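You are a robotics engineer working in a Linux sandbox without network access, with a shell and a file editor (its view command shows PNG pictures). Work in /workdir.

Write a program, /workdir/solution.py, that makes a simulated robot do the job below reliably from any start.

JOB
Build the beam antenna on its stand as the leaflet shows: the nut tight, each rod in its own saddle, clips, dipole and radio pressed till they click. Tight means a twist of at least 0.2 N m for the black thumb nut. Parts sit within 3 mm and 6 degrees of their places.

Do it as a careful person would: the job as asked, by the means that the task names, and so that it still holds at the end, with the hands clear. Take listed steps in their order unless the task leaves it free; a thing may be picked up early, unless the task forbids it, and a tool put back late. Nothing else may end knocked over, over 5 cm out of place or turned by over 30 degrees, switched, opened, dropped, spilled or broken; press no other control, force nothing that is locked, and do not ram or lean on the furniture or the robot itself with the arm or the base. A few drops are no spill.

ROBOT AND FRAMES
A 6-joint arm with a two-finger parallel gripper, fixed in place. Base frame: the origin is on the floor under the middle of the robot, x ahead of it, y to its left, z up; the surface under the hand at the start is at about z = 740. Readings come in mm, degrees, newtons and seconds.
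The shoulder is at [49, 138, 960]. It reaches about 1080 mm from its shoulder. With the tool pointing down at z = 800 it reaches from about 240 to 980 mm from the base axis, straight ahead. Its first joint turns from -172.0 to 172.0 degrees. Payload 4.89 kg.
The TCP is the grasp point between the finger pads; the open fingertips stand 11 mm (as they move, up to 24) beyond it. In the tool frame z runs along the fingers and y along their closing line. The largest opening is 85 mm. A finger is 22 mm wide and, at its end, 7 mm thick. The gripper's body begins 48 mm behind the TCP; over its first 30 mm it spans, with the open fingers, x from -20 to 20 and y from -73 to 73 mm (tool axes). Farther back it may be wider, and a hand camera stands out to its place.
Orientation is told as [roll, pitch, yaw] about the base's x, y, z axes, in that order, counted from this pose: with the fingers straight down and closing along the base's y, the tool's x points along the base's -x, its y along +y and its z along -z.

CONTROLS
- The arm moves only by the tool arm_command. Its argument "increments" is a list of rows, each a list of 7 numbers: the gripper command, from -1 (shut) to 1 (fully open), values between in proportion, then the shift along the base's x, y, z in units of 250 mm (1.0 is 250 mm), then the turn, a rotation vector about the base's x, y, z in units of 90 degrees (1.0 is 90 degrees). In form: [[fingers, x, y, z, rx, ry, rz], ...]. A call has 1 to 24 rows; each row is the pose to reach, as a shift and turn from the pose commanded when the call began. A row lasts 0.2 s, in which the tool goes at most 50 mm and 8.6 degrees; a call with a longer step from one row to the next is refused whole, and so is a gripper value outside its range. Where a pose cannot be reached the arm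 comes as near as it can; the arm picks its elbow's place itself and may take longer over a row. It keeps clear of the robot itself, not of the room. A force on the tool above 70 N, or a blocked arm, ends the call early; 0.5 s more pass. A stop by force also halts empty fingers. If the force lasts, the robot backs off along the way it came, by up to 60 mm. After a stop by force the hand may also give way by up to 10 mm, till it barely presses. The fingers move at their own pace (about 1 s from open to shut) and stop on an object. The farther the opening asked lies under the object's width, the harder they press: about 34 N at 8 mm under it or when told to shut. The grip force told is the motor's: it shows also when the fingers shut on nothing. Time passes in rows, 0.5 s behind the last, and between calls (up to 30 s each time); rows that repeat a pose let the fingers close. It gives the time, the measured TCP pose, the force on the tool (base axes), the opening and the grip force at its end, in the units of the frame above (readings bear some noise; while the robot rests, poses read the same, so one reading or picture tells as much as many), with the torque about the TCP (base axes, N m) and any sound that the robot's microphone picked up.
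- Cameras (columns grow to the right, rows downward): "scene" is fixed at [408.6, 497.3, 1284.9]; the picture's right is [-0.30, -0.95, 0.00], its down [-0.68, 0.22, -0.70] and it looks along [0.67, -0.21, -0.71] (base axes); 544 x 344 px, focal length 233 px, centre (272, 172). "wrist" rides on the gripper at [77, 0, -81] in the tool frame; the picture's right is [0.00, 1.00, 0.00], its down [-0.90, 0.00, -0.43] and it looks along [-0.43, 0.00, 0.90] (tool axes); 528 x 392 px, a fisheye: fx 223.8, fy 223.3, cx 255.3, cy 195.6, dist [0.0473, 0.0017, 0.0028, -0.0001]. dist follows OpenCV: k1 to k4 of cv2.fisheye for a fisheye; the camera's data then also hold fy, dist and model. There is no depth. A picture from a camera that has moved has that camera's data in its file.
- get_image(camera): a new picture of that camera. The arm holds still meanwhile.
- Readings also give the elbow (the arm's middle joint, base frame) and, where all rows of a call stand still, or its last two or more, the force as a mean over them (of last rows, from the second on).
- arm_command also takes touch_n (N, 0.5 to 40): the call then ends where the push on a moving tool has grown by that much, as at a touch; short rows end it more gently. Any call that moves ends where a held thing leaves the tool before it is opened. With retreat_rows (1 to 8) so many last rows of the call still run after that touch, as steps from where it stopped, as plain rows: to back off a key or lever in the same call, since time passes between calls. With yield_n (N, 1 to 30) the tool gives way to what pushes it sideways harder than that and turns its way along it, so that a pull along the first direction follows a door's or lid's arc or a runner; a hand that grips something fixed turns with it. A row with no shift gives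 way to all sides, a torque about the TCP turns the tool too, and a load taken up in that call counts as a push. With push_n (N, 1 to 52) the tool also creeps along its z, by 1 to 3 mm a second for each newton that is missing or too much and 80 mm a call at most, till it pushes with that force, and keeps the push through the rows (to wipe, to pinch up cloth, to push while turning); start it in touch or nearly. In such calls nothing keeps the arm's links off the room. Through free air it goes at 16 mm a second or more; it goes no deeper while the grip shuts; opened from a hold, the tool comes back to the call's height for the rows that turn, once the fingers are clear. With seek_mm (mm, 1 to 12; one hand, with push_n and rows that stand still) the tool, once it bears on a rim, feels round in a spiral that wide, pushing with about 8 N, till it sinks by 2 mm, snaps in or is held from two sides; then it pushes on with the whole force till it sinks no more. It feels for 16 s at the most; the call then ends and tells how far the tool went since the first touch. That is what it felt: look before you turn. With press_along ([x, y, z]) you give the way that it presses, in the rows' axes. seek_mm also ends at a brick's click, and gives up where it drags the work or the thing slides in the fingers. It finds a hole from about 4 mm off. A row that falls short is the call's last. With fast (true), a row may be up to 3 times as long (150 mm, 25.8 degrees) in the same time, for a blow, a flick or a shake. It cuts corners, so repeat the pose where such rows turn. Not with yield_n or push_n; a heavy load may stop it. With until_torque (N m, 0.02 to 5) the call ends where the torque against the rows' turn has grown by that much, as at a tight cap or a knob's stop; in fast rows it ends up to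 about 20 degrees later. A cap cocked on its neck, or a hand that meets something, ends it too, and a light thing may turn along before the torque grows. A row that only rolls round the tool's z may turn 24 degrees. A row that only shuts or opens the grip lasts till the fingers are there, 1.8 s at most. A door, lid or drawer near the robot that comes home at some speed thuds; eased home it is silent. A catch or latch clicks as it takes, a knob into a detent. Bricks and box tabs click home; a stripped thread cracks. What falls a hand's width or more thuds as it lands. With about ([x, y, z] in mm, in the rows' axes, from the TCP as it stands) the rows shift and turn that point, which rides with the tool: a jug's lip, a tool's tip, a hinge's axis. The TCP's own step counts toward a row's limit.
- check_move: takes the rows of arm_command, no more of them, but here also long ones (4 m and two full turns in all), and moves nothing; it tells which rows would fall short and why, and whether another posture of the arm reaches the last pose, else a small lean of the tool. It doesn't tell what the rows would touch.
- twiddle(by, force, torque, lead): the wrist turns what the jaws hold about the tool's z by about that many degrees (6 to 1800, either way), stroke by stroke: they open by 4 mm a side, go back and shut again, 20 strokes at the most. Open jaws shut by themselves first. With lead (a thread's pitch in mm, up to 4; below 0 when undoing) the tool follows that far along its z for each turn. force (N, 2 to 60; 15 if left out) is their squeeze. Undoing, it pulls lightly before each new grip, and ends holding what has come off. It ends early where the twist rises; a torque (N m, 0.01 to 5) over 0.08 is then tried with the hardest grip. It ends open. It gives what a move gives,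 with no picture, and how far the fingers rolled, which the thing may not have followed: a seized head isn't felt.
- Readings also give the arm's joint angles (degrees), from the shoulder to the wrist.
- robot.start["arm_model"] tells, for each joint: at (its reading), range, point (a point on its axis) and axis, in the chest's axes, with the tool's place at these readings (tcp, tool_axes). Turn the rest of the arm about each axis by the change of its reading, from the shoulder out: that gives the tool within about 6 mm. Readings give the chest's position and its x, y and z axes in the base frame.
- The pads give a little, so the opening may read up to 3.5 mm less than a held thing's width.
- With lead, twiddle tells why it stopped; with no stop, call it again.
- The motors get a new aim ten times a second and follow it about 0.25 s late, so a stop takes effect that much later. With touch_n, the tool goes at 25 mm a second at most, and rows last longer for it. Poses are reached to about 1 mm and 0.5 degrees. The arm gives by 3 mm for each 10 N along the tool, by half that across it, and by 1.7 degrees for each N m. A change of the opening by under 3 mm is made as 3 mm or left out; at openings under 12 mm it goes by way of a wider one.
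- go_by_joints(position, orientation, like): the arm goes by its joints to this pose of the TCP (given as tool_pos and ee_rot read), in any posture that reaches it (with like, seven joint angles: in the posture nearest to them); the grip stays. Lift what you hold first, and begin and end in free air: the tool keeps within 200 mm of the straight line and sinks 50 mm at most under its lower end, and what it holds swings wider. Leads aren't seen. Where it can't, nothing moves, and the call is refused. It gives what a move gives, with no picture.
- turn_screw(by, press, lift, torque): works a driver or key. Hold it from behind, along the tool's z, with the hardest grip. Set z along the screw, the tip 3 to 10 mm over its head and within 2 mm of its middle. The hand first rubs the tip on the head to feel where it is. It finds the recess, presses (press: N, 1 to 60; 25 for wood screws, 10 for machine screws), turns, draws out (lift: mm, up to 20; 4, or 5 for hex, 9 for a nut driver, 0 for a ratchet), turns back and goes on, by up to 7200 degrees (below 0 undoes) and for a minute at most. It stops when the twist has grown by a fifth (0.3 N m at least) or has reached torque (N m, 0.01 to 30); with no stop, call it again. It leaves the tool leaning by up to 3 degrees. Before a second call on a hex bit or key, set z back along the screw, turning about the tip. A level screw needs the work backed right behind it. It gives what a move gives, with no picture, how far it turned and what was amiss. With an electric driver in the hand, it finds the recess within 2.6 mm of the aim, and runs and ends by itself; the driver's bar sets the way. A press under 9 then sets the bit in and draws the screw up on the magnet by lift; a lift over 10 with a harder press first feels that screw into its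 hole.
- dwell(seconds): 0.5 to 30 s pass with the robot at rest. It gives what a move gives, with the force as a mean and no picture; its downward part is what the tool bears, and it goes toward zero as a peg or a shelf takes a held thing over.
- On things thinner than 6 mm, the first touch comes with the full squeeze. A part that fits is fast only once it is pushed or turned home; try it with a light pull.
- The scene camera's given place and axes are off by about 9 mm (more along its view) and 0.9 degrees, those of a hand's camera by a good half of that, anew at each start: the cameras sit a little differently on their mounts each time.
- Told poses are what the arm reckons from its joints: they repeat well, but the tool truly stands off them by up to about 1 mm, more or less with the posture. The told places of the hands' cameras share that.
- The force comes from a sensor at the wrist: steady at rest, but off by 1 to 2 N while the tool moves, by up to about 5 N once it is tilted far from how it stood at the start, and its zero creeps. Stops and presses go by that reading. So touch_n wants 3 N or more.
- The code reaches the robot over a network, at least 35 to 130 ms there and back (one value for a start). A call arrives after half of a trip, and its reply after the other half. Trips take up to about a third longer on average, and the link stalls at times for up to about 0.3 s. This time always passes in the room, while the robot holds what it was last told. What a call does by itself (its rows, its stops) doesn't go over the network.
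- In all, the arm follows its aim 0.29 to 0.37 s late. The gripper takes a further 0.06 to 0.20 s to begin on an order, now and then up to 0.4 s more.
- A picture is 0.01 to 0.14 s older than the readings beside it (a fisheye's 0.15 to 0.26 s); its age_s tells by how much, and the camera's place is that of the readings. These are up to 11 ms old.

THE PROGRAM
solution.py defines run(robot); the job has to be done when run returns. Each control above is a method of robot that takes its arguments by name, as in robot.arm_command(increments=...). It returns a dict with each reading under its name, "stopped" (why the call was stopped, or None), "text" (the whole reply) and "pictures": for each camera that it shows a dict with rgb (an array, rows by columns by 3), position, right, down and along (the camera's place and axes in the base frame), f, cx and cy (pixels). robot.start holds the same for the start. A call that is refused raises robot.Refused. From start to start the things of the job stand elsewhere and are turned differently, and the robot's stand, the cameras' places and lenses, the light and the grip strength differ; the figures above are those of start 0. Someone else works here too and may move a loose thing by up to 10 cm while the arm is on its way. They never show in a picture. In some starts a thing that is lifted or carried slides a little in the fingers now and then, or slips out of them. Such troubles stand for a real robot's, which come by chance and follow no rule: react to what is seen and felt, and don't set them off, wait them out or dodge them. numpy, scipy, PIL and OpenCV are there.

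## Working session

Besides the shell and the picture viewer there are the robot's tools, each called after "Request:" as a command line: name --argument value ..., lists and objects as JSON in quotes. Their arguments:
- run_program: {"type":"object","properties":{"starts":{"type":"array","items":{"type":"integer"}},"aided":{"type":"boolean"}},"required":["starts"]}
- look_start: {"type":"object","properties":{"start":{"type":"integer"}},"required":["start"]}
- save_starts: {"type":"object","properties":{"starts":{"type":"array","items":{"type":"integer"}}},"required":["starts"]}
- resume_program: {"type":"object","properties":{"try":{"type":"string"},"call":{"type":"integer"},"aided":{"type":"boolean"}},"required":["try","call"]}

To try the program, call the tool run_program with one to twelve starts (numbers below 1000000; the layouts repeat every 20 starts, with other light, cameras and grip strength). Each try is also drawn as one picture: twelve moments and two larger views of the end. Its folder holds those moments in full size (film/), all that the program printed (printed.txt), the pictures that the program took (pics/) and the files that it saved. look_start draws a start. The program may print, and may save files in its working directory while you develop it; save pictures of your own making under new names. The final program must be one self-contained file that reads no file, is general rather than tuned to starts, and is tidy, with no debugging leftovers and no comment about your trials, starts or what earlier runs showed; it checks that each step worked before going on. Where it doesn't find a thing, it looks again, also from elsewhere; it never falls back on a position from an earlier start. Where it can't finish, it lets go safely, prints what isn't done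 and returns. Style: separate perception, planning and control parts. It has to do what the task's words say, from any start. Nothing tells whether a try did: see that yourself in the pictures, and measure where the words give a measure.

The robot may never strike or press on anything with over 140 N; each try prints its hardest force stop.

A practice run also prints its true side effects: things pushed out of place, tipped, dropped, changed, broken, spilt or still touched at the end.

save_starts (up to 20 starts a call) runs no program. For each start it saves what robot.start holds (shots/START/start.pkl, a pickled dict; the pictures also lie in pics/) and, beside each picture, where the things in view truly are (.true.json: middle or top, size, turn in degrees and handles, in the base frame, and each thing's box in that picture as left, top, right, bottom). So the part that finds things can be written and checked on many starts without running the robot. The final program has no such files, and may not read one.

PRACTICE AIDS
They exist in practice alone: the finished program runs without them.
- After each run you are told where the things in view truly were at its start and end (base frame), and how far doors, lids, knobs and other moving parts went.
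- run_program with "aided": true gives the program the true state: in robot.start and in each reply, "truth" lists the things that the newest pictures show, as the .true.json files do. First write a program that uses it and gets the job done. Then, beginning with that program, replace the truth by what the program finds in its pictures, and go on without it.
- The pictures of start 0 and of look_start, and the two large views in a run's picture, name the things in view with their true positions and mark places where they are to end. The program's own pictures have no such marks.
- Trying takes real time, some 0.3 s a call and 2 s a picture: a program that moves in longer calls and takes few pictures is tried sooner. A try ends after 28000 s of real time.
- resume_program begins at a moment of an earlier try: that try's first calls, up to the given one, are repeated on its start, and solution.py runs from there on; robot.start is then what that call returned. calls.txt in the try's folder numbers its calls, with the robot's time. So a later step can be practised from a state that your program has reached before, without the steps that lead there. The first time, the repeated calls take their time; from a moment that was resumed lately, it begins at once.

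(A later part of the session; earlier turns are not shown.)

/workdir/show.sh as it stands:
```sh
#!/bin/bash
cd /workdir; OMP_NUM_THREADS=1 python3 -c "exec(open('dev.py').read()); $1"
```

Request:
run_program --starts '[469,462,463,464,466,468,470,471,474,475,479,461]'

```text
start 469: the program ran to its end; ended at 767 s after 365 calls; force stops 0; side effects: none; picture: runs/070_start469/film.png
truly, at the start (base frame, mm): antenna boom middle [876.0, 433.0, 755.0], turned -82.0 degrees; red antenna rod middle [717.0, 181.0, 759.0], turned -79.0 degrees; yellow antenna rod middle [696.0, 287.0, 759.0], turned -79.0 degrees; green antenna rod middle [724.0, 145.0, 759.0], turned -79.0 degrees; blue antenna rod middle [703.0, 251.0, 759.0], turned -79.0 degrees; purple antenna rod middle [710.0, 216.0, 759.0], turned -79.0 degrees; black thumb nut middle [779.0, 349.0, 747.0], turned -157.0 degrees; orange rod clip middle [708.0, 551.0, 747.0], turned -96.0 degrees; orange rod clip middle [649.0, 543.0, 747.0], turned -94.0 degrees; orange rod clip middle [696.0, 368.0, 747.0], turned -107.0 degrees; orange rod clip middle [617.0, 479.0, 747.0], turned -92.0 degrees; orange rod clip middle [657.0, 393.0, 747.0], turned -94.0 degrees; white dipole block middle [801.0, 13.0, 750.0], turned 151.0 degrees; teal link radio middle [919.0, 90.0, 773.0], turned -79.0 degrees
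truly, at the end (base frame, mm): antenna boom middle [770.0, 440.0, 809.0], turned -90.0 degrees; red antenna rod middle [770.0, 590.0, 814.0], turned -90.0 degrees; yellow antenna rod middle [770.0, 480.0, 814.0], turned -90.0 degrees; green antenna rod middle [771.0, 398.0, 814.0], turned -90.0 degrees; blue antenna rod middle [771.0, 344.0, 814.0], turned -90.0 degrees; purple antenna rod middle [771.0, 290.0, 814.0], turned -90.0 degrees; black thumb nut middle [770.0, 440.0, 816.0], turned 59.0 degrees; orange rod clip middle [771.0, 290.0, 825.0], turned -90.0 degrees; orange rod clip middle [770.0, 398.0, 825.0], turned -90.0 degrees; orange rod clip middle [770.0, 590.0, 825.0], turned -89.0 degrees; orange rod clip middle [770.0, 480.0, 825.0], turned -90.0 degrees; orange rod clip middle [770.0, 344.0, 825.0], turned -90.0 degrees; white dipole block middle [770.0, 535.0, 822.0], turned 90.0 degrees; teal link radio middle [770.0, 535.0, 849.0], turned -49.0 degrees; rod rest middle [710.0, 216.0, 750.0], turned -79.0 degrees; plug stand middle [919.0, 90.0, 748.0], turned -79.0 degrees
The antenna is built.

start 462: the program ran to its end; ended at 793 s after 373 calls; force stops 0; side effects: none; picture: runs/070_start462/film.png
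truly, at the start (base frame, mm): antenna boom middle [844.0, 472.0, 755.0], turned -92.0 degrees; red antenna rod middle [596.0, 176.0, 759.0], turned -117.0 degrees; yellow antenna rod middle [644.0, 273.0, 759.0], turned -117.0 degrees; green antenna rod middle [579.0, 144.0, 759.0], turned -117.0 degrees; blue antenna rod middle [628.0, 240.0, 759.0], turned -117.0 degrees; purple antenna rod middle [612.0, 208.0, 759.0], turned -117.0 degrees; black thumb nut middle [722.0, 350.0, 747.0], turned 158.0 degrees; orange rod clip middle [581.0, 501.0, 747.0], turned -126.0 degrees; orange rod clip middle [561.0, 581.0, 747.0], turned -67.0 degrees; orange rod clip middle [536.0, 500.0, 747.0], turned -95.0 degrees; orange rod clip middle [518.0, 404.0, 747.0], turned -87.0 degrees; orange rod clip middle [576.0, 380.0, 747.0], turned -117.0 degrees; white dipole block middle [784.0, 344.0, 750.0], turned 175.0 degrees; teal link radio middle [766.0, 153.0, 773.0], turned -111.0 degrees
truly, at the end (base frame, mm): antenna boom middle [670.0, 440.0, 809.0], turned -90.0 degrees; red antenna rod middle [671.0, 590.0, 814.0], turned -90.0 degrees; yellow antenna rod middle [671.0, 480.0, 814.0], turned -90.0 degrees; green antenna rod middle [671.0, 398.0, 814.0], turned -90.0 degrees; blue antenna rod middle [670.0, 344.0, 814.0], turned -90.0 degrees; purple antenna rod middle [670.0, 289.0, 814.0], turned -90.0 degrees; black thumb nut middle [670.0, 440.0, 816.0], turned 74.0 degrees; orange rod clip middle [670.0, 398.0, 825.0], turned -90.0 degrees; orange rod clip middle [670.0, 480.0, 825.0], turned -90.0 degrees; orange rod clip middle [670.0, 290.0, 825.0], turned -90.0 degrees; orange rod clip middle [670.0, 590.0, 825.0], turned -90.0 degrees; orange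 rod clip middle [670.0, 344.0, 825.0], turned -90.0 degrees; white dipole block middle [670.0, 535.0, 822.0], turned 90.0 degrees; teal link radio middle [670.0, 535.0, 849.0], turned -82.0 degrees; rod rest middle [612.0, 208.0, 750.0], turned -117.0 degrees; plug stand middle [766.0, 153.0, 748.0], turned -111.0 degrees
Setback: the blue rod doesn't go on to its seat.
The antenna is built.

start 463: the program ran to its end; ended at 807 s after 368 calls; force stops 0; side effects: none; picture: runs/070_start463/film.png
truly, at the start (base frame, mm): antenna boom middle [727.0, 304.0, 755.0], turned -91.0 degrees; red antenna rod middle [609.0, -26.0, 759.0], turned -91.0 degrees; yellow antenna rod middle [611.0, 82.0, 759.0], turned -91.0 degrees; green antenna rod middle [609.0, -62.0, 759.0], turned -91.0 degrees; blue antenna rod middle [610.0, 46.0, 759.0], turned -91.0 degrees; purple antenna rod middle [610.0, 10.0, 759.0], turned -91.0 degrees; black thumb nut middle [662.0, -179.0, 747.0], turned -111.0 degrees; orange rod clip middle [536.0, 384.0, 747.0], turned -118.0 degrees; orange rod clip middle [475.0, 374.0, 747.0], turned -96.0 degrees; orange rod clip middle [565.0, 450.0, 747.0], turned -94.0 degrees; orange rod clip middle [521.0, 279.0, 747.0], turned -105.0 degrees; orange rod clip middle [538.0, 209.0, 747.0], turned -93.0 degrees; white dipole block middle [737.0, 16.0, 750.0], turned 174.0 degrees; teal link radio middle [835.0, -16.0, 773.0], turned -97.0 degrees
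truly, at the end (base frame, mm): antenna boom middle [620.0, 290.0, 809.0], turned -90.0 degrees; red antenna rod middle [621.0, 440.0, 814.0], turned -90.0 degrees; yellow antenna rod middle [621.0, 330.0, 814.0], turned -90.0 degrees; green antenna rod middle [620.0, 248.0, 814.0], turned -90.0 degrees; blue antenna rod middle [620.0, 194.0, 814.0], turned -90.0 degrees; purple antenna rod middle [619.0, 140.0, 814.0], turned -90.0 degrees; black thumb nut middle [620.0, 290.0, 816.0], turned -167.0 degrees; orange rod clip middle [620.0, 140.0, 825.0], turned -90.0 degrees; orange rod clip middle [620.0, 248.0, 825.0], turned -90.0 degrees; orange rod clip middle [620.0, 194.0, 825.0], turned -90.0 degrees; orange rod clip middle [621.0, 440.0, 825.0], turned -90.0 degrees; orange rod clip middle [620.0, 330.0, 825.0], turned -91.0 degrees; white dipole block middle [621.0, 385.0, 822.0], turned -90.0 degrees; teal link radio middle [621.0, 385.0, 849.0], turned -68.0 degrees; rod rest middle [610.0, 9.0, 750.0], turned -91.0 degrees
Setback: the nut isn't where it was seen.
The antenna is built.

start 464: the program ran to its end; ended at 755 s after 367 calls; force stops 0; side effects: none; picture: runs/070_start464/film.png
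truly, at the start (base frame, mm): antenna boom middle [841.0, 379.0, 755.0], turned -102.0 degrees; red antenna rod middle [626.0, 173.0, 759.0], turned -116.0 degrees; yellow antenna rod middle [673.0, 271.0, 759.0], turned -116.0 degrees; green antenna rod middle [611.0, 141.0, 759.0], turned -116.0 degrees; blue antenna rod middle [657.0, 238.0, 759.0], turned -116.0 degrees; purple antenna rod middle [642.0, 206.0, 759.0], turned -116.0 degrees; black thumb nut middle [706.0, 469.0, 747.0], turned -39.0 degrees; orange rod clip middle [543.0, 535.0, 747.0], turned -66.0 degrees; orange rod clip middle [578.0, 377.0, 747.0], turned -99.0 degrees; orange rod clip middle [637.0, 470.0, 747.0], turned -85.0 degrees; orange rod clip middle [544.0, 440.0, 747.0], turned -106.0 degrees; orange rod clip middle [513.0, 328.0, 747.0], turned -92.0 degrees; white dipole block middle [773.0, 36.0, 750.0], turned 9.0 degrees; teal link radio middle [910.0, 91.0, 773.0], turned -84.0 degrees; teal cell middle [805.0, -298.0, 755.0], turned -90.0 degrees
truly, at the end (base frame, mm): antenna boom middle [670.0, 390.0, 809.0], turned -90.0 degrees; red antenna rod middle [670.0, 541.0, 814.0], turned -90.0 degrees; yellow antenna rod middle [670.0, 430.0, 814.0], turned -90.0 degrees; green antenna rod middle [671.0, 348.0, 814.0], turned -90.0 degrees; blue antenna rod middle [670.0, 294.0, 814.0], turned -90.0 degrees; purple antenna rod middle [671.0, 240.0, 814.0], turned -89.0 degrees; black thumb nut middle [670.0, 390.0, 816.0], turned -121.0 degrees; orange rod clip middle [670.0, 430.0, 825.0], turned -90.0 degrees; orange rod clip middle [671.0, 240.0, 825.0], turned -90.0 degrees; orange rod clip middle [670.0, 294.0, 825.0], turned -90.0 degrees; orange rod clip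 middle [670.0, 348.0, 825.0], turned -90.0 degrees; orange rod clip middle [670.0, 540.0, 825.0], turned -90.0 degrees; white dipole block middle [670.0, 485.0, 822.0], turned 90.0 degrees; teal link radio middle [670.0, 485.0, 849.0], turned -53.0 degrees; rod rest middle [642.0, 205.0, 750.0], turned -116.0 degrees
Setback: the clip isn't between the fingers.
The antenna is built.

start 466: the program ran to its end; ended at 814 s after 365 calls; force stops 0; side effects: none; picture: runs/070_start466/film.png
truly, at the start (base frame, mm): antenna boom middle [804.0, 422.0, 755.0], turned -98.0 degrees; red antenna rod middle [669.0, 39.0, 759.0], turned -90.0 degrees; yellow antenna rod middle [668.0, 147.0, 759.0], turned -90.0 degrees; green antenna rod middle [669.0, 3.0, 759.0], turned -90.0 degrees; blue antenna rod middle [668.0, 111.0, 759.0], turned -90.0 degrees; purple antenna rod middle [668.0, 75.0, 759.0], turned -90.0 degrees; black thumb nut middle [884.0, -38.0, 747.0], turned -37.0 degrees; orange rod clip middle [654.0, 423.0, 747.0], turned -92.0 degrees; orange rod clip middle [675.0, 494.0, 747.0], turned -72.0 degrees; orange rod clip middle [641.0, 549.0, 747.0], turned -75.0 degrees; orange rod clip middle [651.0, 308.0, 747.0], turned -113.0 degrees; orange rod clip middle [672.0, 196.0, 747.0], turned -110.0 degrees; white dipole block middle [821.0, 76.0, 750.0], turned -8.0 degrees; teal link radio middle [893.0, 126.0, 773.0], turned -93.0 degrees; rod rest middle [668.0, 74.0, 750.0], turned -90.0 degrees
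truly, at the end (base frame, mm): antenna boom middle [720.0, 390.0, 809.0], turned -90.0 degrees; red antenna rod middle [720.0, 540.0, 814.0], turned -90.0 degrees; yellow antenna rod middle [721.0, 430.0, 814.0], turned -90.0 degrees; green antenna rod middle [721.0, 348.0, 814.0], turned -90.0 degrees; blue antenna rod middle [721.0, 294.0, 814.0], turned -90.0 degrees; purple antenna rod middle [721.0, 240.0, 814.0], turned -90.0 degrees; black thumb nut middle [720.0, 390.0, 816.0], turned -121.0 degrees; orange rod clip middle [720.0, 348.0, 825.0], turned -90.0 degrees; orange rod clip middle [720.0, 240.0, 825.0], turned -90.0 degrees; orange rod clip middle [720.0, 294.0, 825.0], turned -90.0 degrees; orange rod clip middle [720.0, 430.0, 825.0], turned -90.0 degrees; orange rod clip middle [720.0, 540.0, 825.0], turned -90.0 degrees; white dipole block middle [720.0, 485.0, 822.0], turned -90.0 degrees; teal link radio middle [720.0, 485.0, 849.0], turned -63.0 degrees; rod rest middle [668.0, 75.0, 750.0], turned -90.0 degrees; plug stand middle [893.0, 126.0, 748.0], turned -93.0 degrees
The antenna is built.

start 468: the program ran to its end; ended at 783 s after 372 calls; force stops 0; side effects: none; picture: runs/070_start468/film.png
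truly, at the start (base frame, mm): antenna boom middle [763.0, 412.0, 755.0], turned -91.0 degrees; red antenna rod middle [639.0, 209.0, 759.0], turned -98.0 degrees; yellow antenna rod middle [654.0, 316.0, 759.0], turned -98.0 degrees; green antenna rod middle [634.0, 173.0, 759.0], turned -98.0 degrees; blue antenna rod middle [649.0, 280.0, 759.0], turned -98.0 degrees; purple antenna rod middle [644.0, 244.0, 759.0], turned -98.0 degrees; black thumb nut middle [605.0, 6.0, 747.0], turned 74.0 degrees; orange rod clip middle [536.0, 546.0, 747.0], turned -112.0 degrees; orange rod clip middle [583.0, 570.0, 747.0], turned -71.0 degrees; orange rod clip middle [525.0, 440.0, 747.0], turned -77.0 degrees; orange rod clip middle [481.0, 494.0, 747.0], turned -68.0 degrees; white dipole block middle [666.0, 56.0, 750.0], turned -7.0 degrees; teal link radio middle [784.0, 171.0, 773.0], turned -103.0 degrees
truly, at the end (base frame, mm): antenna boom middle [620.0, 440.0, 809.0], turned -90.0 degrees; red antenna rod middle [620.0, 590.0, 814.0], turned -90.0 degrees; yellow antenna rod middle [620.0, 480.0, 814.0], turned -90.0 degrees; green antenna rod middle [620.0, 398.0, 814.0], turned -90.0 degrees; blue antenna rod middle [620.0, 344.0, 814.0], turned -90.0 degrees; purple antenna rod middle [621.0, 290.0, 814.0], turned -90.0 degrees; black thumb nut middle [620.0, 440.0, 816.0], turned -11.0 degrees; orange rod clip middle [620.0, 344.0, 825.0], turned -90.0 degrees; orange rod clip middle [620.0, 480.0, 825.0], turned -90.0 degrees; orange rod clip middle [620.0, 398.0, 825.0], turned -90.0 degrees; orange rod clip middle [620.0, 290.0, 825.0], turned -90.0 degrees; orange rod clip middle [620.0, 590.0, 825.0], turned -90.0 degrees; white dipole block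 middle [620.0, 535.0, 822.0], turned 90.0 degrees; teal link radio middle [620.0, 535.0, 849.0], turned -73.0 degrees; rod rest middle [644.0, 245.0, 750.0], turned -98.0 degrees; plug stand middle [784.0, 171.0, 748.0], turned -103.0 degrees
The antenna is built.

start 470: the program ran to its end; ended at 808 s after 389 calls; force stops 0; side effects: none; picture: runs/070_start470/film.png
truly, at the start (base frame, mm): antenna boom middle [927.0, 333.0, 755.0], turned -90.0 degrees; red antenna rod middle [736.0, -9.0, 759.0], turned -66.0 degrees; yellow antenna rod middle [691.0, 90.0, 759.0], turned -66.0 degrees; green antenna rod middle [751.0, -41.0, 759.0], turned -66.0 degrees; blue antenna rod middle [706.0, 57.0, 759.0], turned -66.0 degrees; purple antenna rod middle [721.0, 24.0, 759.0], turned -66.0 degrees; black thumb nut middle [774.0, 207.0, 747.0], turned -103.0 degrees; orange rod clip middle [738.0, 464.0, 747.0], turned -61.0 degrees; orange rod clip middle [674.0, 491.0, 747.0], turned -62.0 degrees; orange rod clip middle [696.0, 415.0, 747.0], turned -54.0 degrees; orange rod clip middle [669.0, 314.0, 747.0], turned -117.0 degrees; orange rod clip middle [648.0, 254.0, 747.0], turned -91.0 degrees; white dipole block middle [850.0, 304.0, 750.0], turned -15.0 degrees; teal link radio middle [851.0, -24.0, 773.0], turned -86.0 degrees; rod rest middle [721.0, 24.0, 750.0], turned -66.0 degrees; plug stand middle [851.0, -24.0, 748.0], turned -86.0 degrees
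truly, at the end (base frame, mm): antenna boom middle [770.0, 340.0, 809.0], turned -90.0 degrees; red antenna rod middle [770.0, 490.0, 814.0], turned -90.0 degrees; yellow antenna rod middle [770.0, 380.0, 814.0], turned -90.0 degrees; green antenna rod middle [771.0, 298.0, 814.0], turned -90.0 degrees; blue antenna rod middle [771.0, 244.0, 814.0], turned -90.0 degrees; purple antenna rod middle [771.0, 190.0, 814.0], turned -90.0 degrees; black thumb nut middle [770.0, 340.0, 816.0], turned 173.0 degrees; orange rod clip middle [770.0, 298.0, 825.0], turned 90.0 degrees; orange rod clip middle [771.0, 190.0, 825.0], turned -90.0 degrees; orange rod clip middle [770.0, 244.0, 825.0], turned 90.0 degrees; orange rod clip middle [770.0, 490.0, 825.0], turned -90.0 degrees; orange rod clip middle [770.0, 380.0, 825.0], turned -90.0 degrees; white dipole block middle [770.0, 435.0, 822.0], turned -90.0 degrees; teal link radio middle [770.0, 435.0, 849.0], turned -56.0 degrees; rod rest middle [721.0, 24.0, 750.0], turned -66.0 degrees; plug stand middle [851.0, -24.0, 748.0], turned -86.0 degrees
The antenna is built.

start 471: the program ran to its end; ended at 827 s after 404 calls; force stops 0; side effects: none; picture: runs/070_start471/film.png
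truly, at the start (base frame, mm): antenna boom middle [769.0, 245.0, 755.0], turned -84.0 degrees; red antenna rod middle [604.0, -11.0, 759.0], turned -57.0 degrees; yellow antenna rod middle [546.0, 80.0, 759.0], turned -57.0 degrees; green antenna rod middle [624.0, -41.0, 759.0], turned -57.0 degrees; blue antenna rod middle [565.0, 49.0, 759.0], turned -57.0 degrees; purple antenna rod middle [585.0, 19.0, 759.0], turned -57.0 degrees; black thumb nut middle [696.0, 221.0, 747.0], turned -67.0 degrees; orange rod clip middle [645.0, 470.0, 747.0], turned -56.0 degrees; orange rod clip middle [600.0, 497.0, 747.0], turned -106.0 degrees; orange rod clip middle [608.0, 413.0, 747.0], turned -108.0 degrees; orange rod clip middle [611.0, 246.0, 747.0], turned -103.0 degrees; orange rod clip middle [582.0, 298.0, 747.0], turned -55.0 degrees; white dipole block middle [874.0, -8.0, 750.0], turned -91.0 degrees; teal link radio middle [863.0, 79.0, 773.0], turned -106.0 degrees
truly, at the end (base frame, mm): antenna boom middle [670.0, 340.0, 809.0], turned -90.0 degrees; red antenna rod middle [670.0, 490.0, 814.0], turned -90.0 degrees; yellow antenna rod middle [670.0, 380.0, 814.0], turned -90.0 degrees; green antenna rod middle [670.0, 298.0, 814.0], turned -90.0 degrees; blue antenna rod middle [671.0, 244.0, 814.0], turned -89.0 degrees; purple antenna rod middle [671.0, 190.0, 814.0], turned -90.0 degrees; black thumb nut middle [670.0, 340.0, 816.0], turned -119.0 degrees; orange rod clip middle [670.0, 244.0, 825.0], turned 90.0 degrees; orange rod clip middle [671.0, 190.0, 825.0], turned -90.0 degrees; orange rod clip middle [670.0, 298.0, 825.0], turned -90.0 degrees; orange rod clip middle [670.0, 380.0, 825.0], turned -90.0 degrees; orange rod clip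 middle [670.0, 490.0, 825.0], turned 90.0 degrees; white dipole block middle [670.0, 435.0, 822.0], turned -90.0 degrees; teal link radio middle [670.0, 435.0, 849.0], turned -76.0 degrees; rod rest middle [585.0, 19.0, 750.0], turned -57.0 degrees; plug stand middle [863.0, 79.0, 748.0], turned -106.0 degrees
Setback: the clip isn't where it was seen.
The antenna is built.

start 474: the program ran to its end; ended at 758 s after 359 calls; force stops 0; side effects: none; picture: runs/070_start474/film.png
truly, at the start (base frame, mm): antenna boom middle [866.0, 389.0, 755.0], turned -81.0 degrees; red antenna rod middle [691.0, 190.0, 759.0], turned -100.0 degrees; yellow antenna rod middle [710.0, 296.0, 759.0], turned -100.0 degrees; green antenna rod middle [685.0, 155.0, 759.0], turned -100.0 degrees; blue antenna rod middle [704.0, 261.0, 759.0], turned -100.0 degrees; purple antenna rod middle [698.0, 225.0, 759.0], turned -100.0 degrees; black thumb nut middle [670.0, 567.0, 747.0], turned 91.0 degrees; orange rod clip middle [573.0, 627.0, 747.0], turned -94.0 degrees; orange rod clip middle [623.0, 468.0, 747.0], turned -72.0 degrees; orange rod clip middle [642.0, 414.0, 747.0], turned -81.0 degrees; orange rod clip middle [579.0, 483.0, 747.0], turned -74.0 degrees; orange rod clip middle [622.0, 364.0, 747.0], turned -74.0 degrees; white dipole block middle [949.0, 29.0, 750.0], turned 159.0 degrees; teal link radio middle [842.0, 112.0, 773.0], turned -57.0 degrees; teal cell middle [855.0, -248.0, 755.0], turned -90.0 degrees; teal cell middle [855.0, -293.0, 755.0], turned -90.0 degrees
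truly, at the end (base frame, mm): antenna boom middle [720.0, 440.0, 809.0], turned -90.0 degrees; red antenna rod middle [720.0, 590.0, 814.0], turned -90.0 degrees; yellow antenna rod middle [720.0, 480.0, 814.0], turned -90.0 degrees; green antenna rod middle [721.0, 398.0, 814.0], turned -90.0 degrees; blue antenna rod middle [721.0, 344.0, 814.0], turned -90.0 degrees; purple antenna rod middle [721.0, 290.0, 814.0], turned -90.0 degrees; black thumb nut middle [720.0, 440.0, 816.0], turned 7.0 degrees; orange rod clip middle [720.0, 290.0, 825.0], turned -90.0 degrees; orange rod clip middle [720.0, 344.0, 825.0], turned -90.0 degrees; orange rod clip middle [720.0, 398.0, 825.0], turned -90.0 degrees; orange rod clip middle [720.0, 480.0, 825.0], turned -90.0 degrees; orange rod clip middle [720.0, 590.0, 825.0], turned -90.0 degrees; white dipole block middle [720.0, 535.0, 822.0], turned 90.0 degrees; teal link radio middle [720.0, 535.0, 849.0], turned -27.0 degrees; rod rest middle [698.0, 227.0, 750.0], turned -100.0 degrees; plug stand middle [842.0, 112.0, 748.0], turned -57.0 degrees
The antenna is built.

start 475: the program ran to its end; ended at 716 s after 350 calls; force stops 0; side effects: none; picture: runs/070_start475/film.png
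truly, at the start (base frame, mm): antenna boom middle [774.0, 266.0, 755.0], turned -93.0 degrees; red antenna rod middle [597.0, 44.0, 759.0], turned -76.0 degrees; yellow antenna rod middle [572.0, 149.0, 759.0], turned -76.0 degrees; green antenna rod middle [606.0, 9.0, 759.0], turned -76.0 degrees; blue antenna rod middle [580.0, 114.0, 759.0], turned -76.0 degrees; purple antenna rod middle [589.0, 79.0, 759.0], turned -76.0 degrees; black thumb nut middle [650.0, -58.0, 747.0], turned -176.0 degrees; orange rod clip middle [642.0, 430.0, 747.0], turned -68.0 degrees; orange rod clip middle [566.0, 497.0, 747.0], turned -58.0 degrees; orange rod clip middle [567.0, 448.0, 747.0], turned -87.0 degrees; orange rod clip middle [603.0, 278.0, 747.0], turned -64.0 degrees; orange rod clip middle [550.0, 278.0, 747.0], turned -71.0 degrees; white dipole block middle [837.0, -68.0, 750.0], turned 5.0 degrees; teal link radio middle [725.0, 33.0, 773.0], turned -121.0 degrees; rod rest middle [589.0, 79.0, 750.0], turned -76.0 degrees; plug stand middle [725.0, 33.0, 748.0], turned -121.0 degrees
truly, at the end (base frame, mm): antenna boom middle [670.0, 340.0, 809.0], turned -90.0 degrees; red antenna rod middle [671.0, 490.0, 814.0], turned -90.0 degrees; yellow antenna rod middle [671.0, 381.0, 814.0], turned -90.0 degrees; green antenna rod middle [670.0, 299.0, 814.0], turned -90.0 degrees; blue antenna rod middle [671.0, 244.0, 814.0], turned -90.0 degrees; purple antenna rod middle [670.0, 190.0, 814.0], turned -90.0 degrees; black thumb nut middle [670.0, 340.0, 816.0], turned 130.0 degrees; orange rod clip middle [670.0, 190.0, 825.0], turned -90.0 degrees; orange rod clip middle [670.0, 298.0, 825.0], turned -90.0 degrees; orange rod clip middle [670.0,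 244.0, 825.0], turned -90.0 degrees; orange rod clip middle [670.0, 380.0, 825.0], turned -91.0 degrees; orange rod clip middle [671.0, 490.0, 825.0], turned -90.0 degrees; white dipole block middle [671.0, 435.0, 822.0], turned 90.0 degrees; teal link radio middle [671.0, 435.0, 849.0], turned -91.0 degrees; rod rest middle [588.0, 81.0, 750.0], turned -76.0 degrees; plug stand middle [725.0, 33.0, 748.0], turned -121.0 degrees
The antenna is built.

start 479: the program ran to its end; ended at 781 s after 379 calls; force stops 0; side effects: none; picture: runs/070_start479/film.png
truly, at the start (base frame, mm): antenna boom middle [834.0, 465.0, 755.0], turned -99.0 degrees; red antenna rod middle [600.0, 109.0, 759.0], turned -110.0 degrees; yellow antenna rod middle [638.0, 211.0, 759.0], turned -110.0 degrees; green antenna rod middle [588.0, 76.0, 759.0], turned -110.0 degrees; blue antenna rod middle [625.0, 177.0, 759.0], turned -110.0 degrees; purple antenna rod middle [613.0, 143.0, 759.0], turned -110.0 degrees; black thumb nut middle [721.0, 521.0, 747.0], turned -34.0 degrees; orange rod clip middle [581.0, 583.0, 747.0], turned -68.0 degrees; orange rod clip middle [519.0, 570.0, 747.0], turned -57.0 degrees; orange rod clip middle [582.0, 439.0, 747.0], turned -68.0 degrees; orange rod clip middle [571.0, 531.0, 747.0], turned -72.0 degrees; orange rod clip middle [524.0, 376.0, 747.0], turned -81.0 degrees; white dipole block middle [754.0, 355.0, 750.0], turned -4.0 degrees; teal link radio middle [798.0, 107.0, 773.0], turned -64.0 degrees; rod rest middle [612.0, 143.0, 750.0], turned -110.0 degrees
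truly, at the end (base frame, mm): antenna boom middle [670.0, 440.0, 809.0], turned -90.0 degrees; red antenna rod middle [670.0, 591.0, 814.0], turned -90.0 degrees; yellow antenna rod middle [670.0, 481.0, 814.0], turned -90.0 degrees; green antenna rod middle [671.0, 398.0, 814.0], turned -90.0 degrees; blue antenna rod middle [671.0, 345.0, 814.0], turned -90.0 degrees; purple antenna rod middle [671.0, 290.0, 814.0], turned -90.0 degrees; black thumb nut middle [670.0, 440.0, 816.0], turned -111.0 degrees; orange rod clip middle [671.0, 344.0, 825.0], turned -90.0 degrees; orange rod clip middle [671.0, 290.0, 825.0], turned -90.0 degrees; orange rod clip middle [670.0, 398.0, 825.0], turned -90.0 degrees; orange rod clip middle [670.0, 480.0, 825.0], turned -90.0 degrees; orange rod clip middle [670.0, 590.0, 825.0], turned -90.0 degrees; white dipole block middle [670.0, 535.0, 822.0], turned -90.0 degrees; teal link radio middle [670.0, 535.0, 849.0], turned -33.0 degrees; rod rest middle [613.0, 144.0, 750.0], turned -110.0 degrees; plug stand middle [798.0, 107.0, 748.0], turned -64.0 degrees
Setback: stopped in row 15: the held thing left the tool.
The antenna is built.

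start 461: the program ran to its end; ended at 757 s after 361 calls; force stops 0; side effects: none; picture: runs/070_start461/film.png
truly, at the start (base frame, mm): antenna boom middle [765.0, 381.0, 755.0], turned -93.0 degrees; red antenna rod middle [654.0, 144.0, 759.0], turned -90.0 degrees; yellow antenna rod middle [653.0, 252.0, 759.0], turned -90.0 degrees; green antenna rod middle [654.0, 108.0, 759.0], turned -90.0 degrees; blue antenna rod middle [653.0, 216.0, 759.0], turned -90.0 degrees; purple antenna rod middle [654.0, 180.0, 759.0], turned -90.0 degrees; black thumb nut middle [550.0, 193.0, 747.0], turned 24.0 degrees; orange rod clip middle [597.0, 596.0, 747.0], turned -78.0 degrees; orange rod clip middle [558.0, 540.0, 747.0], turned -78.0 degrees; orange rod clip middle [541.0, 448.0, 747.0], turned -99.0 degrees; orange rod clip middle [498.0, 497.0, 747.0], turned -64.0 degrees; orange rod clip middle [560.0, 304.0, 747.0], turned -92.0 degrees; white dipole block middle [796.0, -4.0, 750.0], turned 86.0 degrees; teal link radio middle [807.0, 126.0, 773.0], turned -111.0 degrees; rod rest middle [654.0, 179.0, 750.0], turned -90.0 degrees
truly, at the end (base frame, mm): antenna boom middle [620.0, 440.0, 809.0], turned -90.0 degrees; red antenna rod middle [620.0, 590.0, 814.0], turned -90.0 degrees; yellow antenna rod middle [620.0, 480.0, 814.0], turned -90.0 degrees; green antenna rod middle [620.0, 398.0, 814.0], turned -90.0 degrees; blue antenna rod middle [620.0, 344.0, 814.0], turned -90.0 degrees; purple antenna rod middle [620.0, 290.0, 814.0], turned -90.0 degrees; black thumb nut middle [620.0, 440.0, 816.0], turned -61.0 degrees; orange rod clip middle [620.0, 398.0, 825.0], turned -90.0 degrees; orange rod clip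 middle [620.0, 480.0, 825.0], turned -90.0 degrees; orange rod clip middle [620.0, 344.0, 825.0], turned -90.0 degrees; orange rod clip middle [620.0, 290.0, 825.0], turned -90.0 degrees; orange rod clip middle [620.0, 590.0, 825.0], turned -90.0 degrees; white dipole block middle [620.0, 535.0, 822.0], turned 90.0 degrees; teal link radio middle [620.0, 535.0, 849.0], turned -81.0 degrees; rod rest middle [654.0, 180.0, 750.0], turned -90.0 degrees; plug stand middle [807.0, 126.0, 748.0], turned -111.0 degrees
The antenna is built.
```

```bash
cd /workdir && cp solution.py tmp/final_070.py && cp -r src tmp/src_070 && ./show.sh "
for run in ('070_start462','070_start479','070_start464'):
    m=Mount(); print(run)
    out=[]
    for n in pics(run)[11:]:
        v=PV(run,n,m); h=H(v.tool); out.append('%d:%.0f,%.0f,%.0f'%(n,*h[:3]))
    print(' '.join(out))
"
```

```text
070_start462
28:440,220,1051 32:667,260,831 40:666,66,788 49:577,378,820 57:771,75,791 66:786,342,820 74:851,106,789 82:845,459,818 90:671,427,858 96:670,426,873 99:723,349,820 105:671,439,860 113:671,439,893 189:670,440,889 192:618,164,827 200:694,588,856 205:696,589,881 209:666,66,817 216:696,478,862 222:697,479,886 225:602,131,826 232:694,396,857 237:695,397,882 240:609,249,827 246:648,342,857 250:650,343,856 254:649,343,855 259:612,250,796 267:609,250,827 272:648,342,857 277:648,343,882 281:592,217,827 286:648,288,856 291:650,289,882 294:520,403,818 301:671,588,866 308:671,589,896 311:563,580,819 318:671,478,867 326:671,479,897 329:582,500,818 336:672,396,866 343:671,397,897 346:771,74,821 353:671,343,867 360:671,344,898 363:538,500,818 370:672,288,866 378:671,289,897 381:851,106,820 389:671,532,861 397:671,534,897 400:767,153,849 407:672,533,896 416:671,533,924 419:622,533,941 421:621,343,941
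070_start479
28:440,220,1051 33:582,440,820 41:786,253,791 50:580,584,820 60:753,204,790 69:754,356,820 77:898,124,789 86:834,465,818 94:670,440,859 100:671,441,875 103:722,522,820 109:670,441,860 117:670,441,892 191:670,440,890 194:622,101,827 202:693,591,857 207:693,591,882 211:616,219,827 217:648,481,857 223:647,481,882 226:566,84,827 233:648,398,856 238:649,399,882 241:646,169,827 248:694,345,857 253:695,345,882 256:590,151,827 265:620,536,941 267:621,346,942 269:622,139,1051 271:622,319,1051 273:732,229,1051 275:563,179,866 278:553,244,866 280:617,254,865 284:628,190,865 288:620,208,827 294:694,291,857 299:693,291,883 302:524,377,819 309:670,591,865 316:670,591,896 320:570,532,821 326:670,482,868 333:670,481,898 337:786,253,819 344:671,399,867 351:670,399,896 354:754,205,820 360:671,345,867 368:670,345,898 371:519,572,819 377:671,291,866 386:671,291,896 389:898,124,819 396:671,536,860 403:670,535,890 407:798,107,848 414:670,536,894 421:670,535,923 424:620,535,941 427:621,345,941
070_start464
29:695,260,832 37:873,178,788 46:636,248,832 53:637,68,788 63:638,470,821 73:638,380,1052 75:637,560,1052 80:604,547,821 88:786,458,790 96:578,377,821 104:754,185,790 112:841,379,819 119:670,391,859 125:670,391,873 128:707,468,820 134:671,390,860 142:671,390,893 215:670,390,889 218:605,183,827 225:647,540,857 230:648,541,882 233:873,178,818 240:695,430,862 245:694,430,887 248:590,151,826 255:647,348,857 260:649,349,883 263:680,48,818 270:694,294,861 275:695,294,886 278:621,216,827 284:648,240,857 289:649,240,883 292:514,328,819 299:670,540,866 306:670,540,897 309:543,536,819 316:671,430,865 323:672,430,896 326:544,439,820 332:670,348,866 340:671,348,897 343:786,458,819 349:670,293,866 357:671,293,897 360:754,186,819 365:671,240,865 373:671,240,896 376:774,35,819 383:670,485,859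 391:671,486,891 394:911,91,849 401:670,485,895 408:670,485,924 412:620,484,942 414:620,295,941
```

View /workdir/runs/070_start479/film.png

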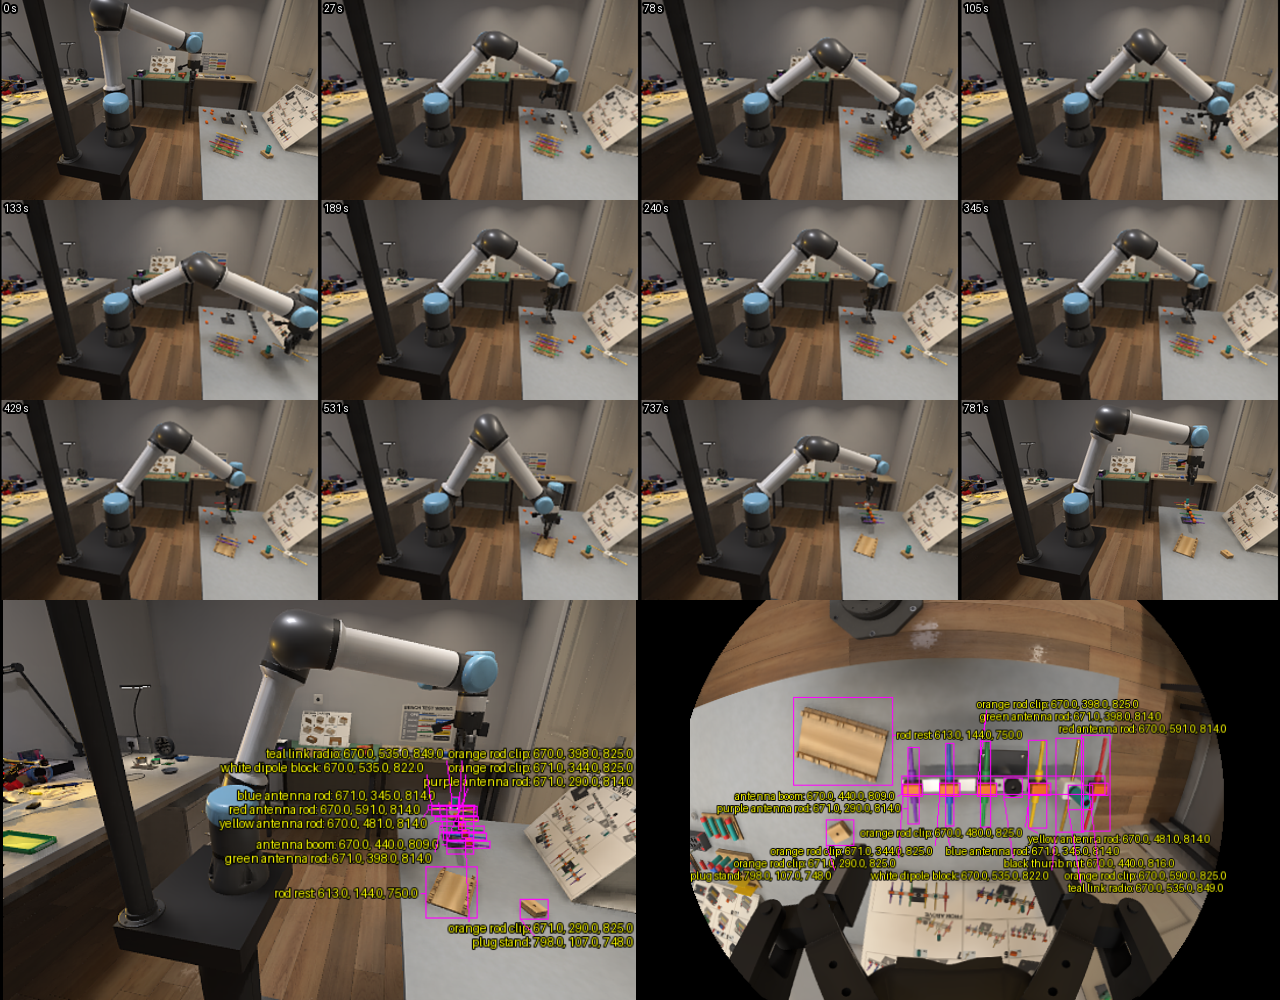

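```bash
cd /workdir && ./show.sh "
ims=[]
for n in (240,246,250,254,259,272,277,286):
    im=cv2.imread(f'runs/070_start462/pics/{n:03d}_wrist.png')[110:330,160:360]
    im=(255*(im/255)**.7).astype(np.uint8); im=cv2.resize(im,None,fx=2,fy=2,interpolation=cv2.INTER_CUBIC); cv2.putText(im,str(n),(3,18),0,.7,(0,255,255),2); ims.append(im)
tile(ims)
m=Mount()
for n in (240,246,250,254,259,267,272,277,286): print(n,H(PV('070_start462',n,m).tool))
"
```

```text
240 [609.06 248.96 826.64 -27.2    0.25]
246 [648.22 342.26 856.63  -0.1    0.2 ]
250 [649.67 342.83 855.62  -0.56   0.65]
254 [649.35 342.82 855.45  -0.07   0.14]
259 [611.68 249.69 795.71 -27.18   0.45]
267 [609.35 249.74 826.83 -26.69   0.26]
272 [648.47 342.31 856.77  -0.01   0.11]
277 [648.3  342.79 881.67  -0.03   0.55]
286 [648.01 288.14 856.03  -0.42   0.35]
```

View /workdir/tmp/a.png

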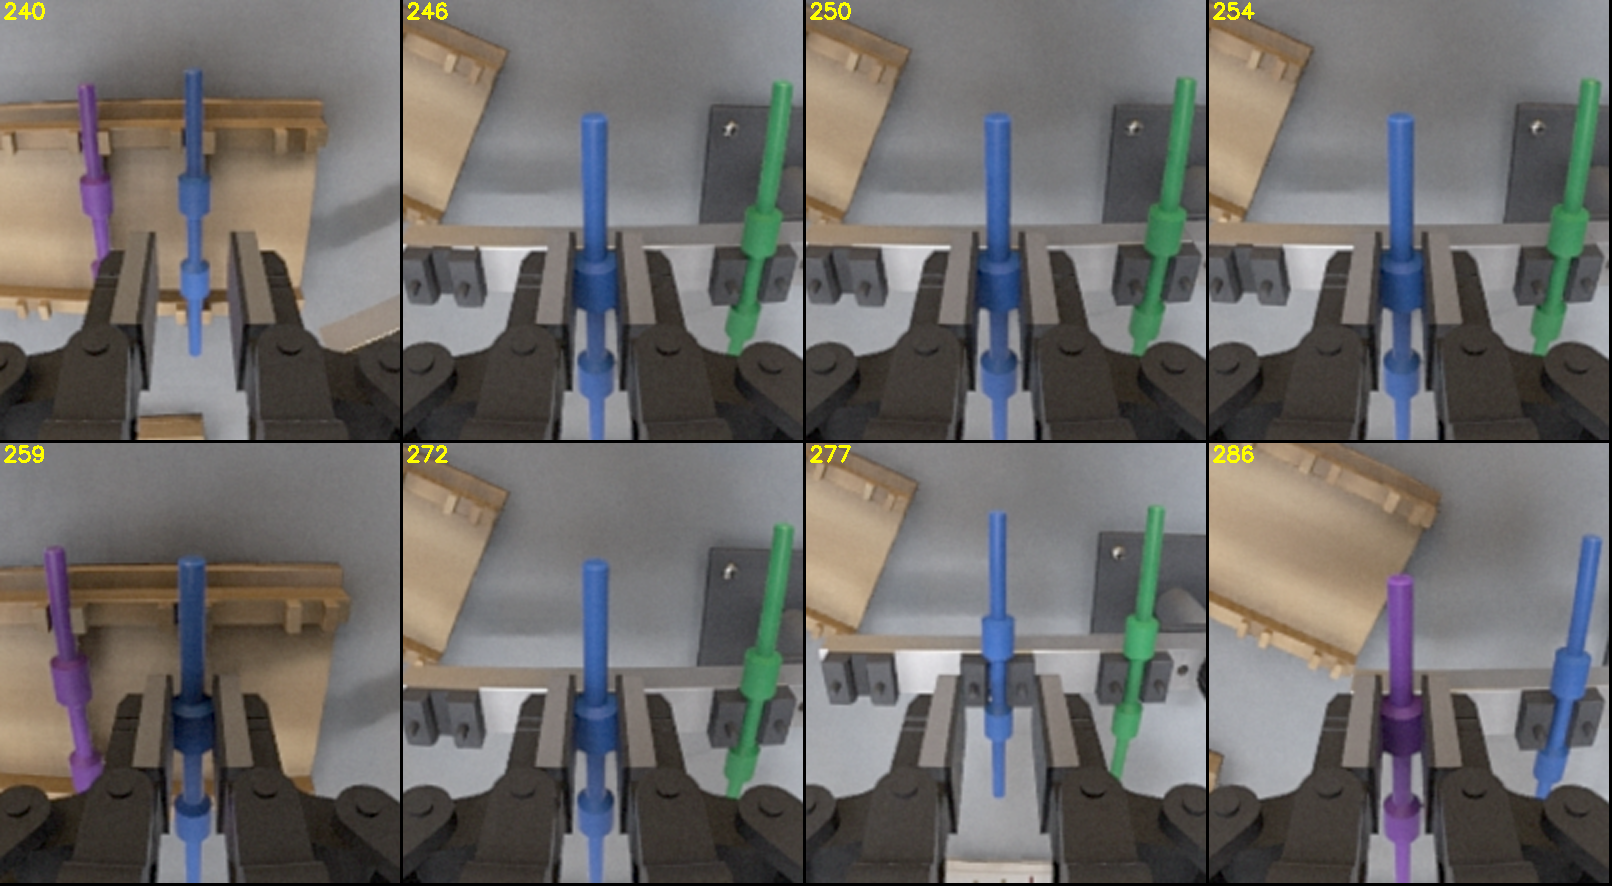

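```bash
cd /workdir && for r in 028 035 039 045 053 060 068 070; do n=$(ls -d runs/${r}_* 2>/dev/null | wc -l); echo "== $r ($n)"; grep -H "left the tool\|slipped out\|didn't come up\|Not done" runs/${r}_*/printed.txt | sed 's#runs/##; s#/printed.txt##; s/Setback: //' ; done; ls runs | sed 's/_.*//' | uniq -c | awk '$1>=6{printf "%s:%s ",$2,$1}'
```

```text
== 028 (12)
028_start203:stopped in row 10: the held thing left the tool.
028_start210:stopped in row 10: the held thing left the tool.
== 035 (12)
035_start1002:stopped in row 7: the held thing left the tool.
035_start1048:stopped in row 10: the held thing left the tool.
035_start1048:Not done: clip, clip, clip, clip, dipole, radio.
035_start1054:stopped in row 5: the held thing left the tool.
035_start1054:the blue rod didn't come up.
035_start1059:stopped in row 5: the held thing left the tool.
== 039 (12)
039_start300:the yellow rod didn't come up.
039_start300:stopped in row 14: the held thing left the tool.
039_start304:stopped in row 14: the held thing left the tool.
039_start308:the red rod didn't come up.
== 045 (12)
045_start312:stopped in row 5: the held thing left the tool.
045_start313:stopped in row 7: the held thing left the tool.
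045_start315:stopped in row 10: the held thing left the tool.
045_start315:Not done: clip, clip, clip, clip, clip, dipole, radio.
045_start317:stopped in row 5: the held thing left the tool.
045_start329:the red rod slipped out.
045_start329:the green rod didn't come up.
== 053 (12)
053_start404:stopped in row 9: the held thing left the tool.
053_start404:stopped in row 9: the held thing left the tool.
053_start404:stopped in row 8: the held thing left the tool.
053_start404:Not done: purple rod, clip, clip, clip, clip, clip, dipole, radio.
053_start405:the red rod didn't come up.
053_start406:stopped in row 10: the held thing left the tool.
053_start407:stopped in row 6: the held thing left the tool.
053_start409:the red rod slipped out.
053_start412:stopped in row 1: the held thing left the tool.
053_start412:stopped in row 12: the held thing left the tool.
053_start412:stopped in row 5: the held thing left the tool.
== 060 (12)
060_start427:stopped in row 7: the held thing left the tool.
060_start427:the blue rod didn't come up.
060_start429:the red rod slipped out.
060_start434:stopped in row 9: the held thing left the tool.
060_start434:Not done: clip, clip, clip, dipole, radio.
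== 068 (12)
== 070 (12)
070_start479:stopped in row 15: the held thing left the tool.
005:10 006:10 007:6 015:12 017:6 018:6 019:6 023:12 024:12 028:12 029:12 035:12 039:12 045:12 053:12 060:12 068:12 070:12 
```

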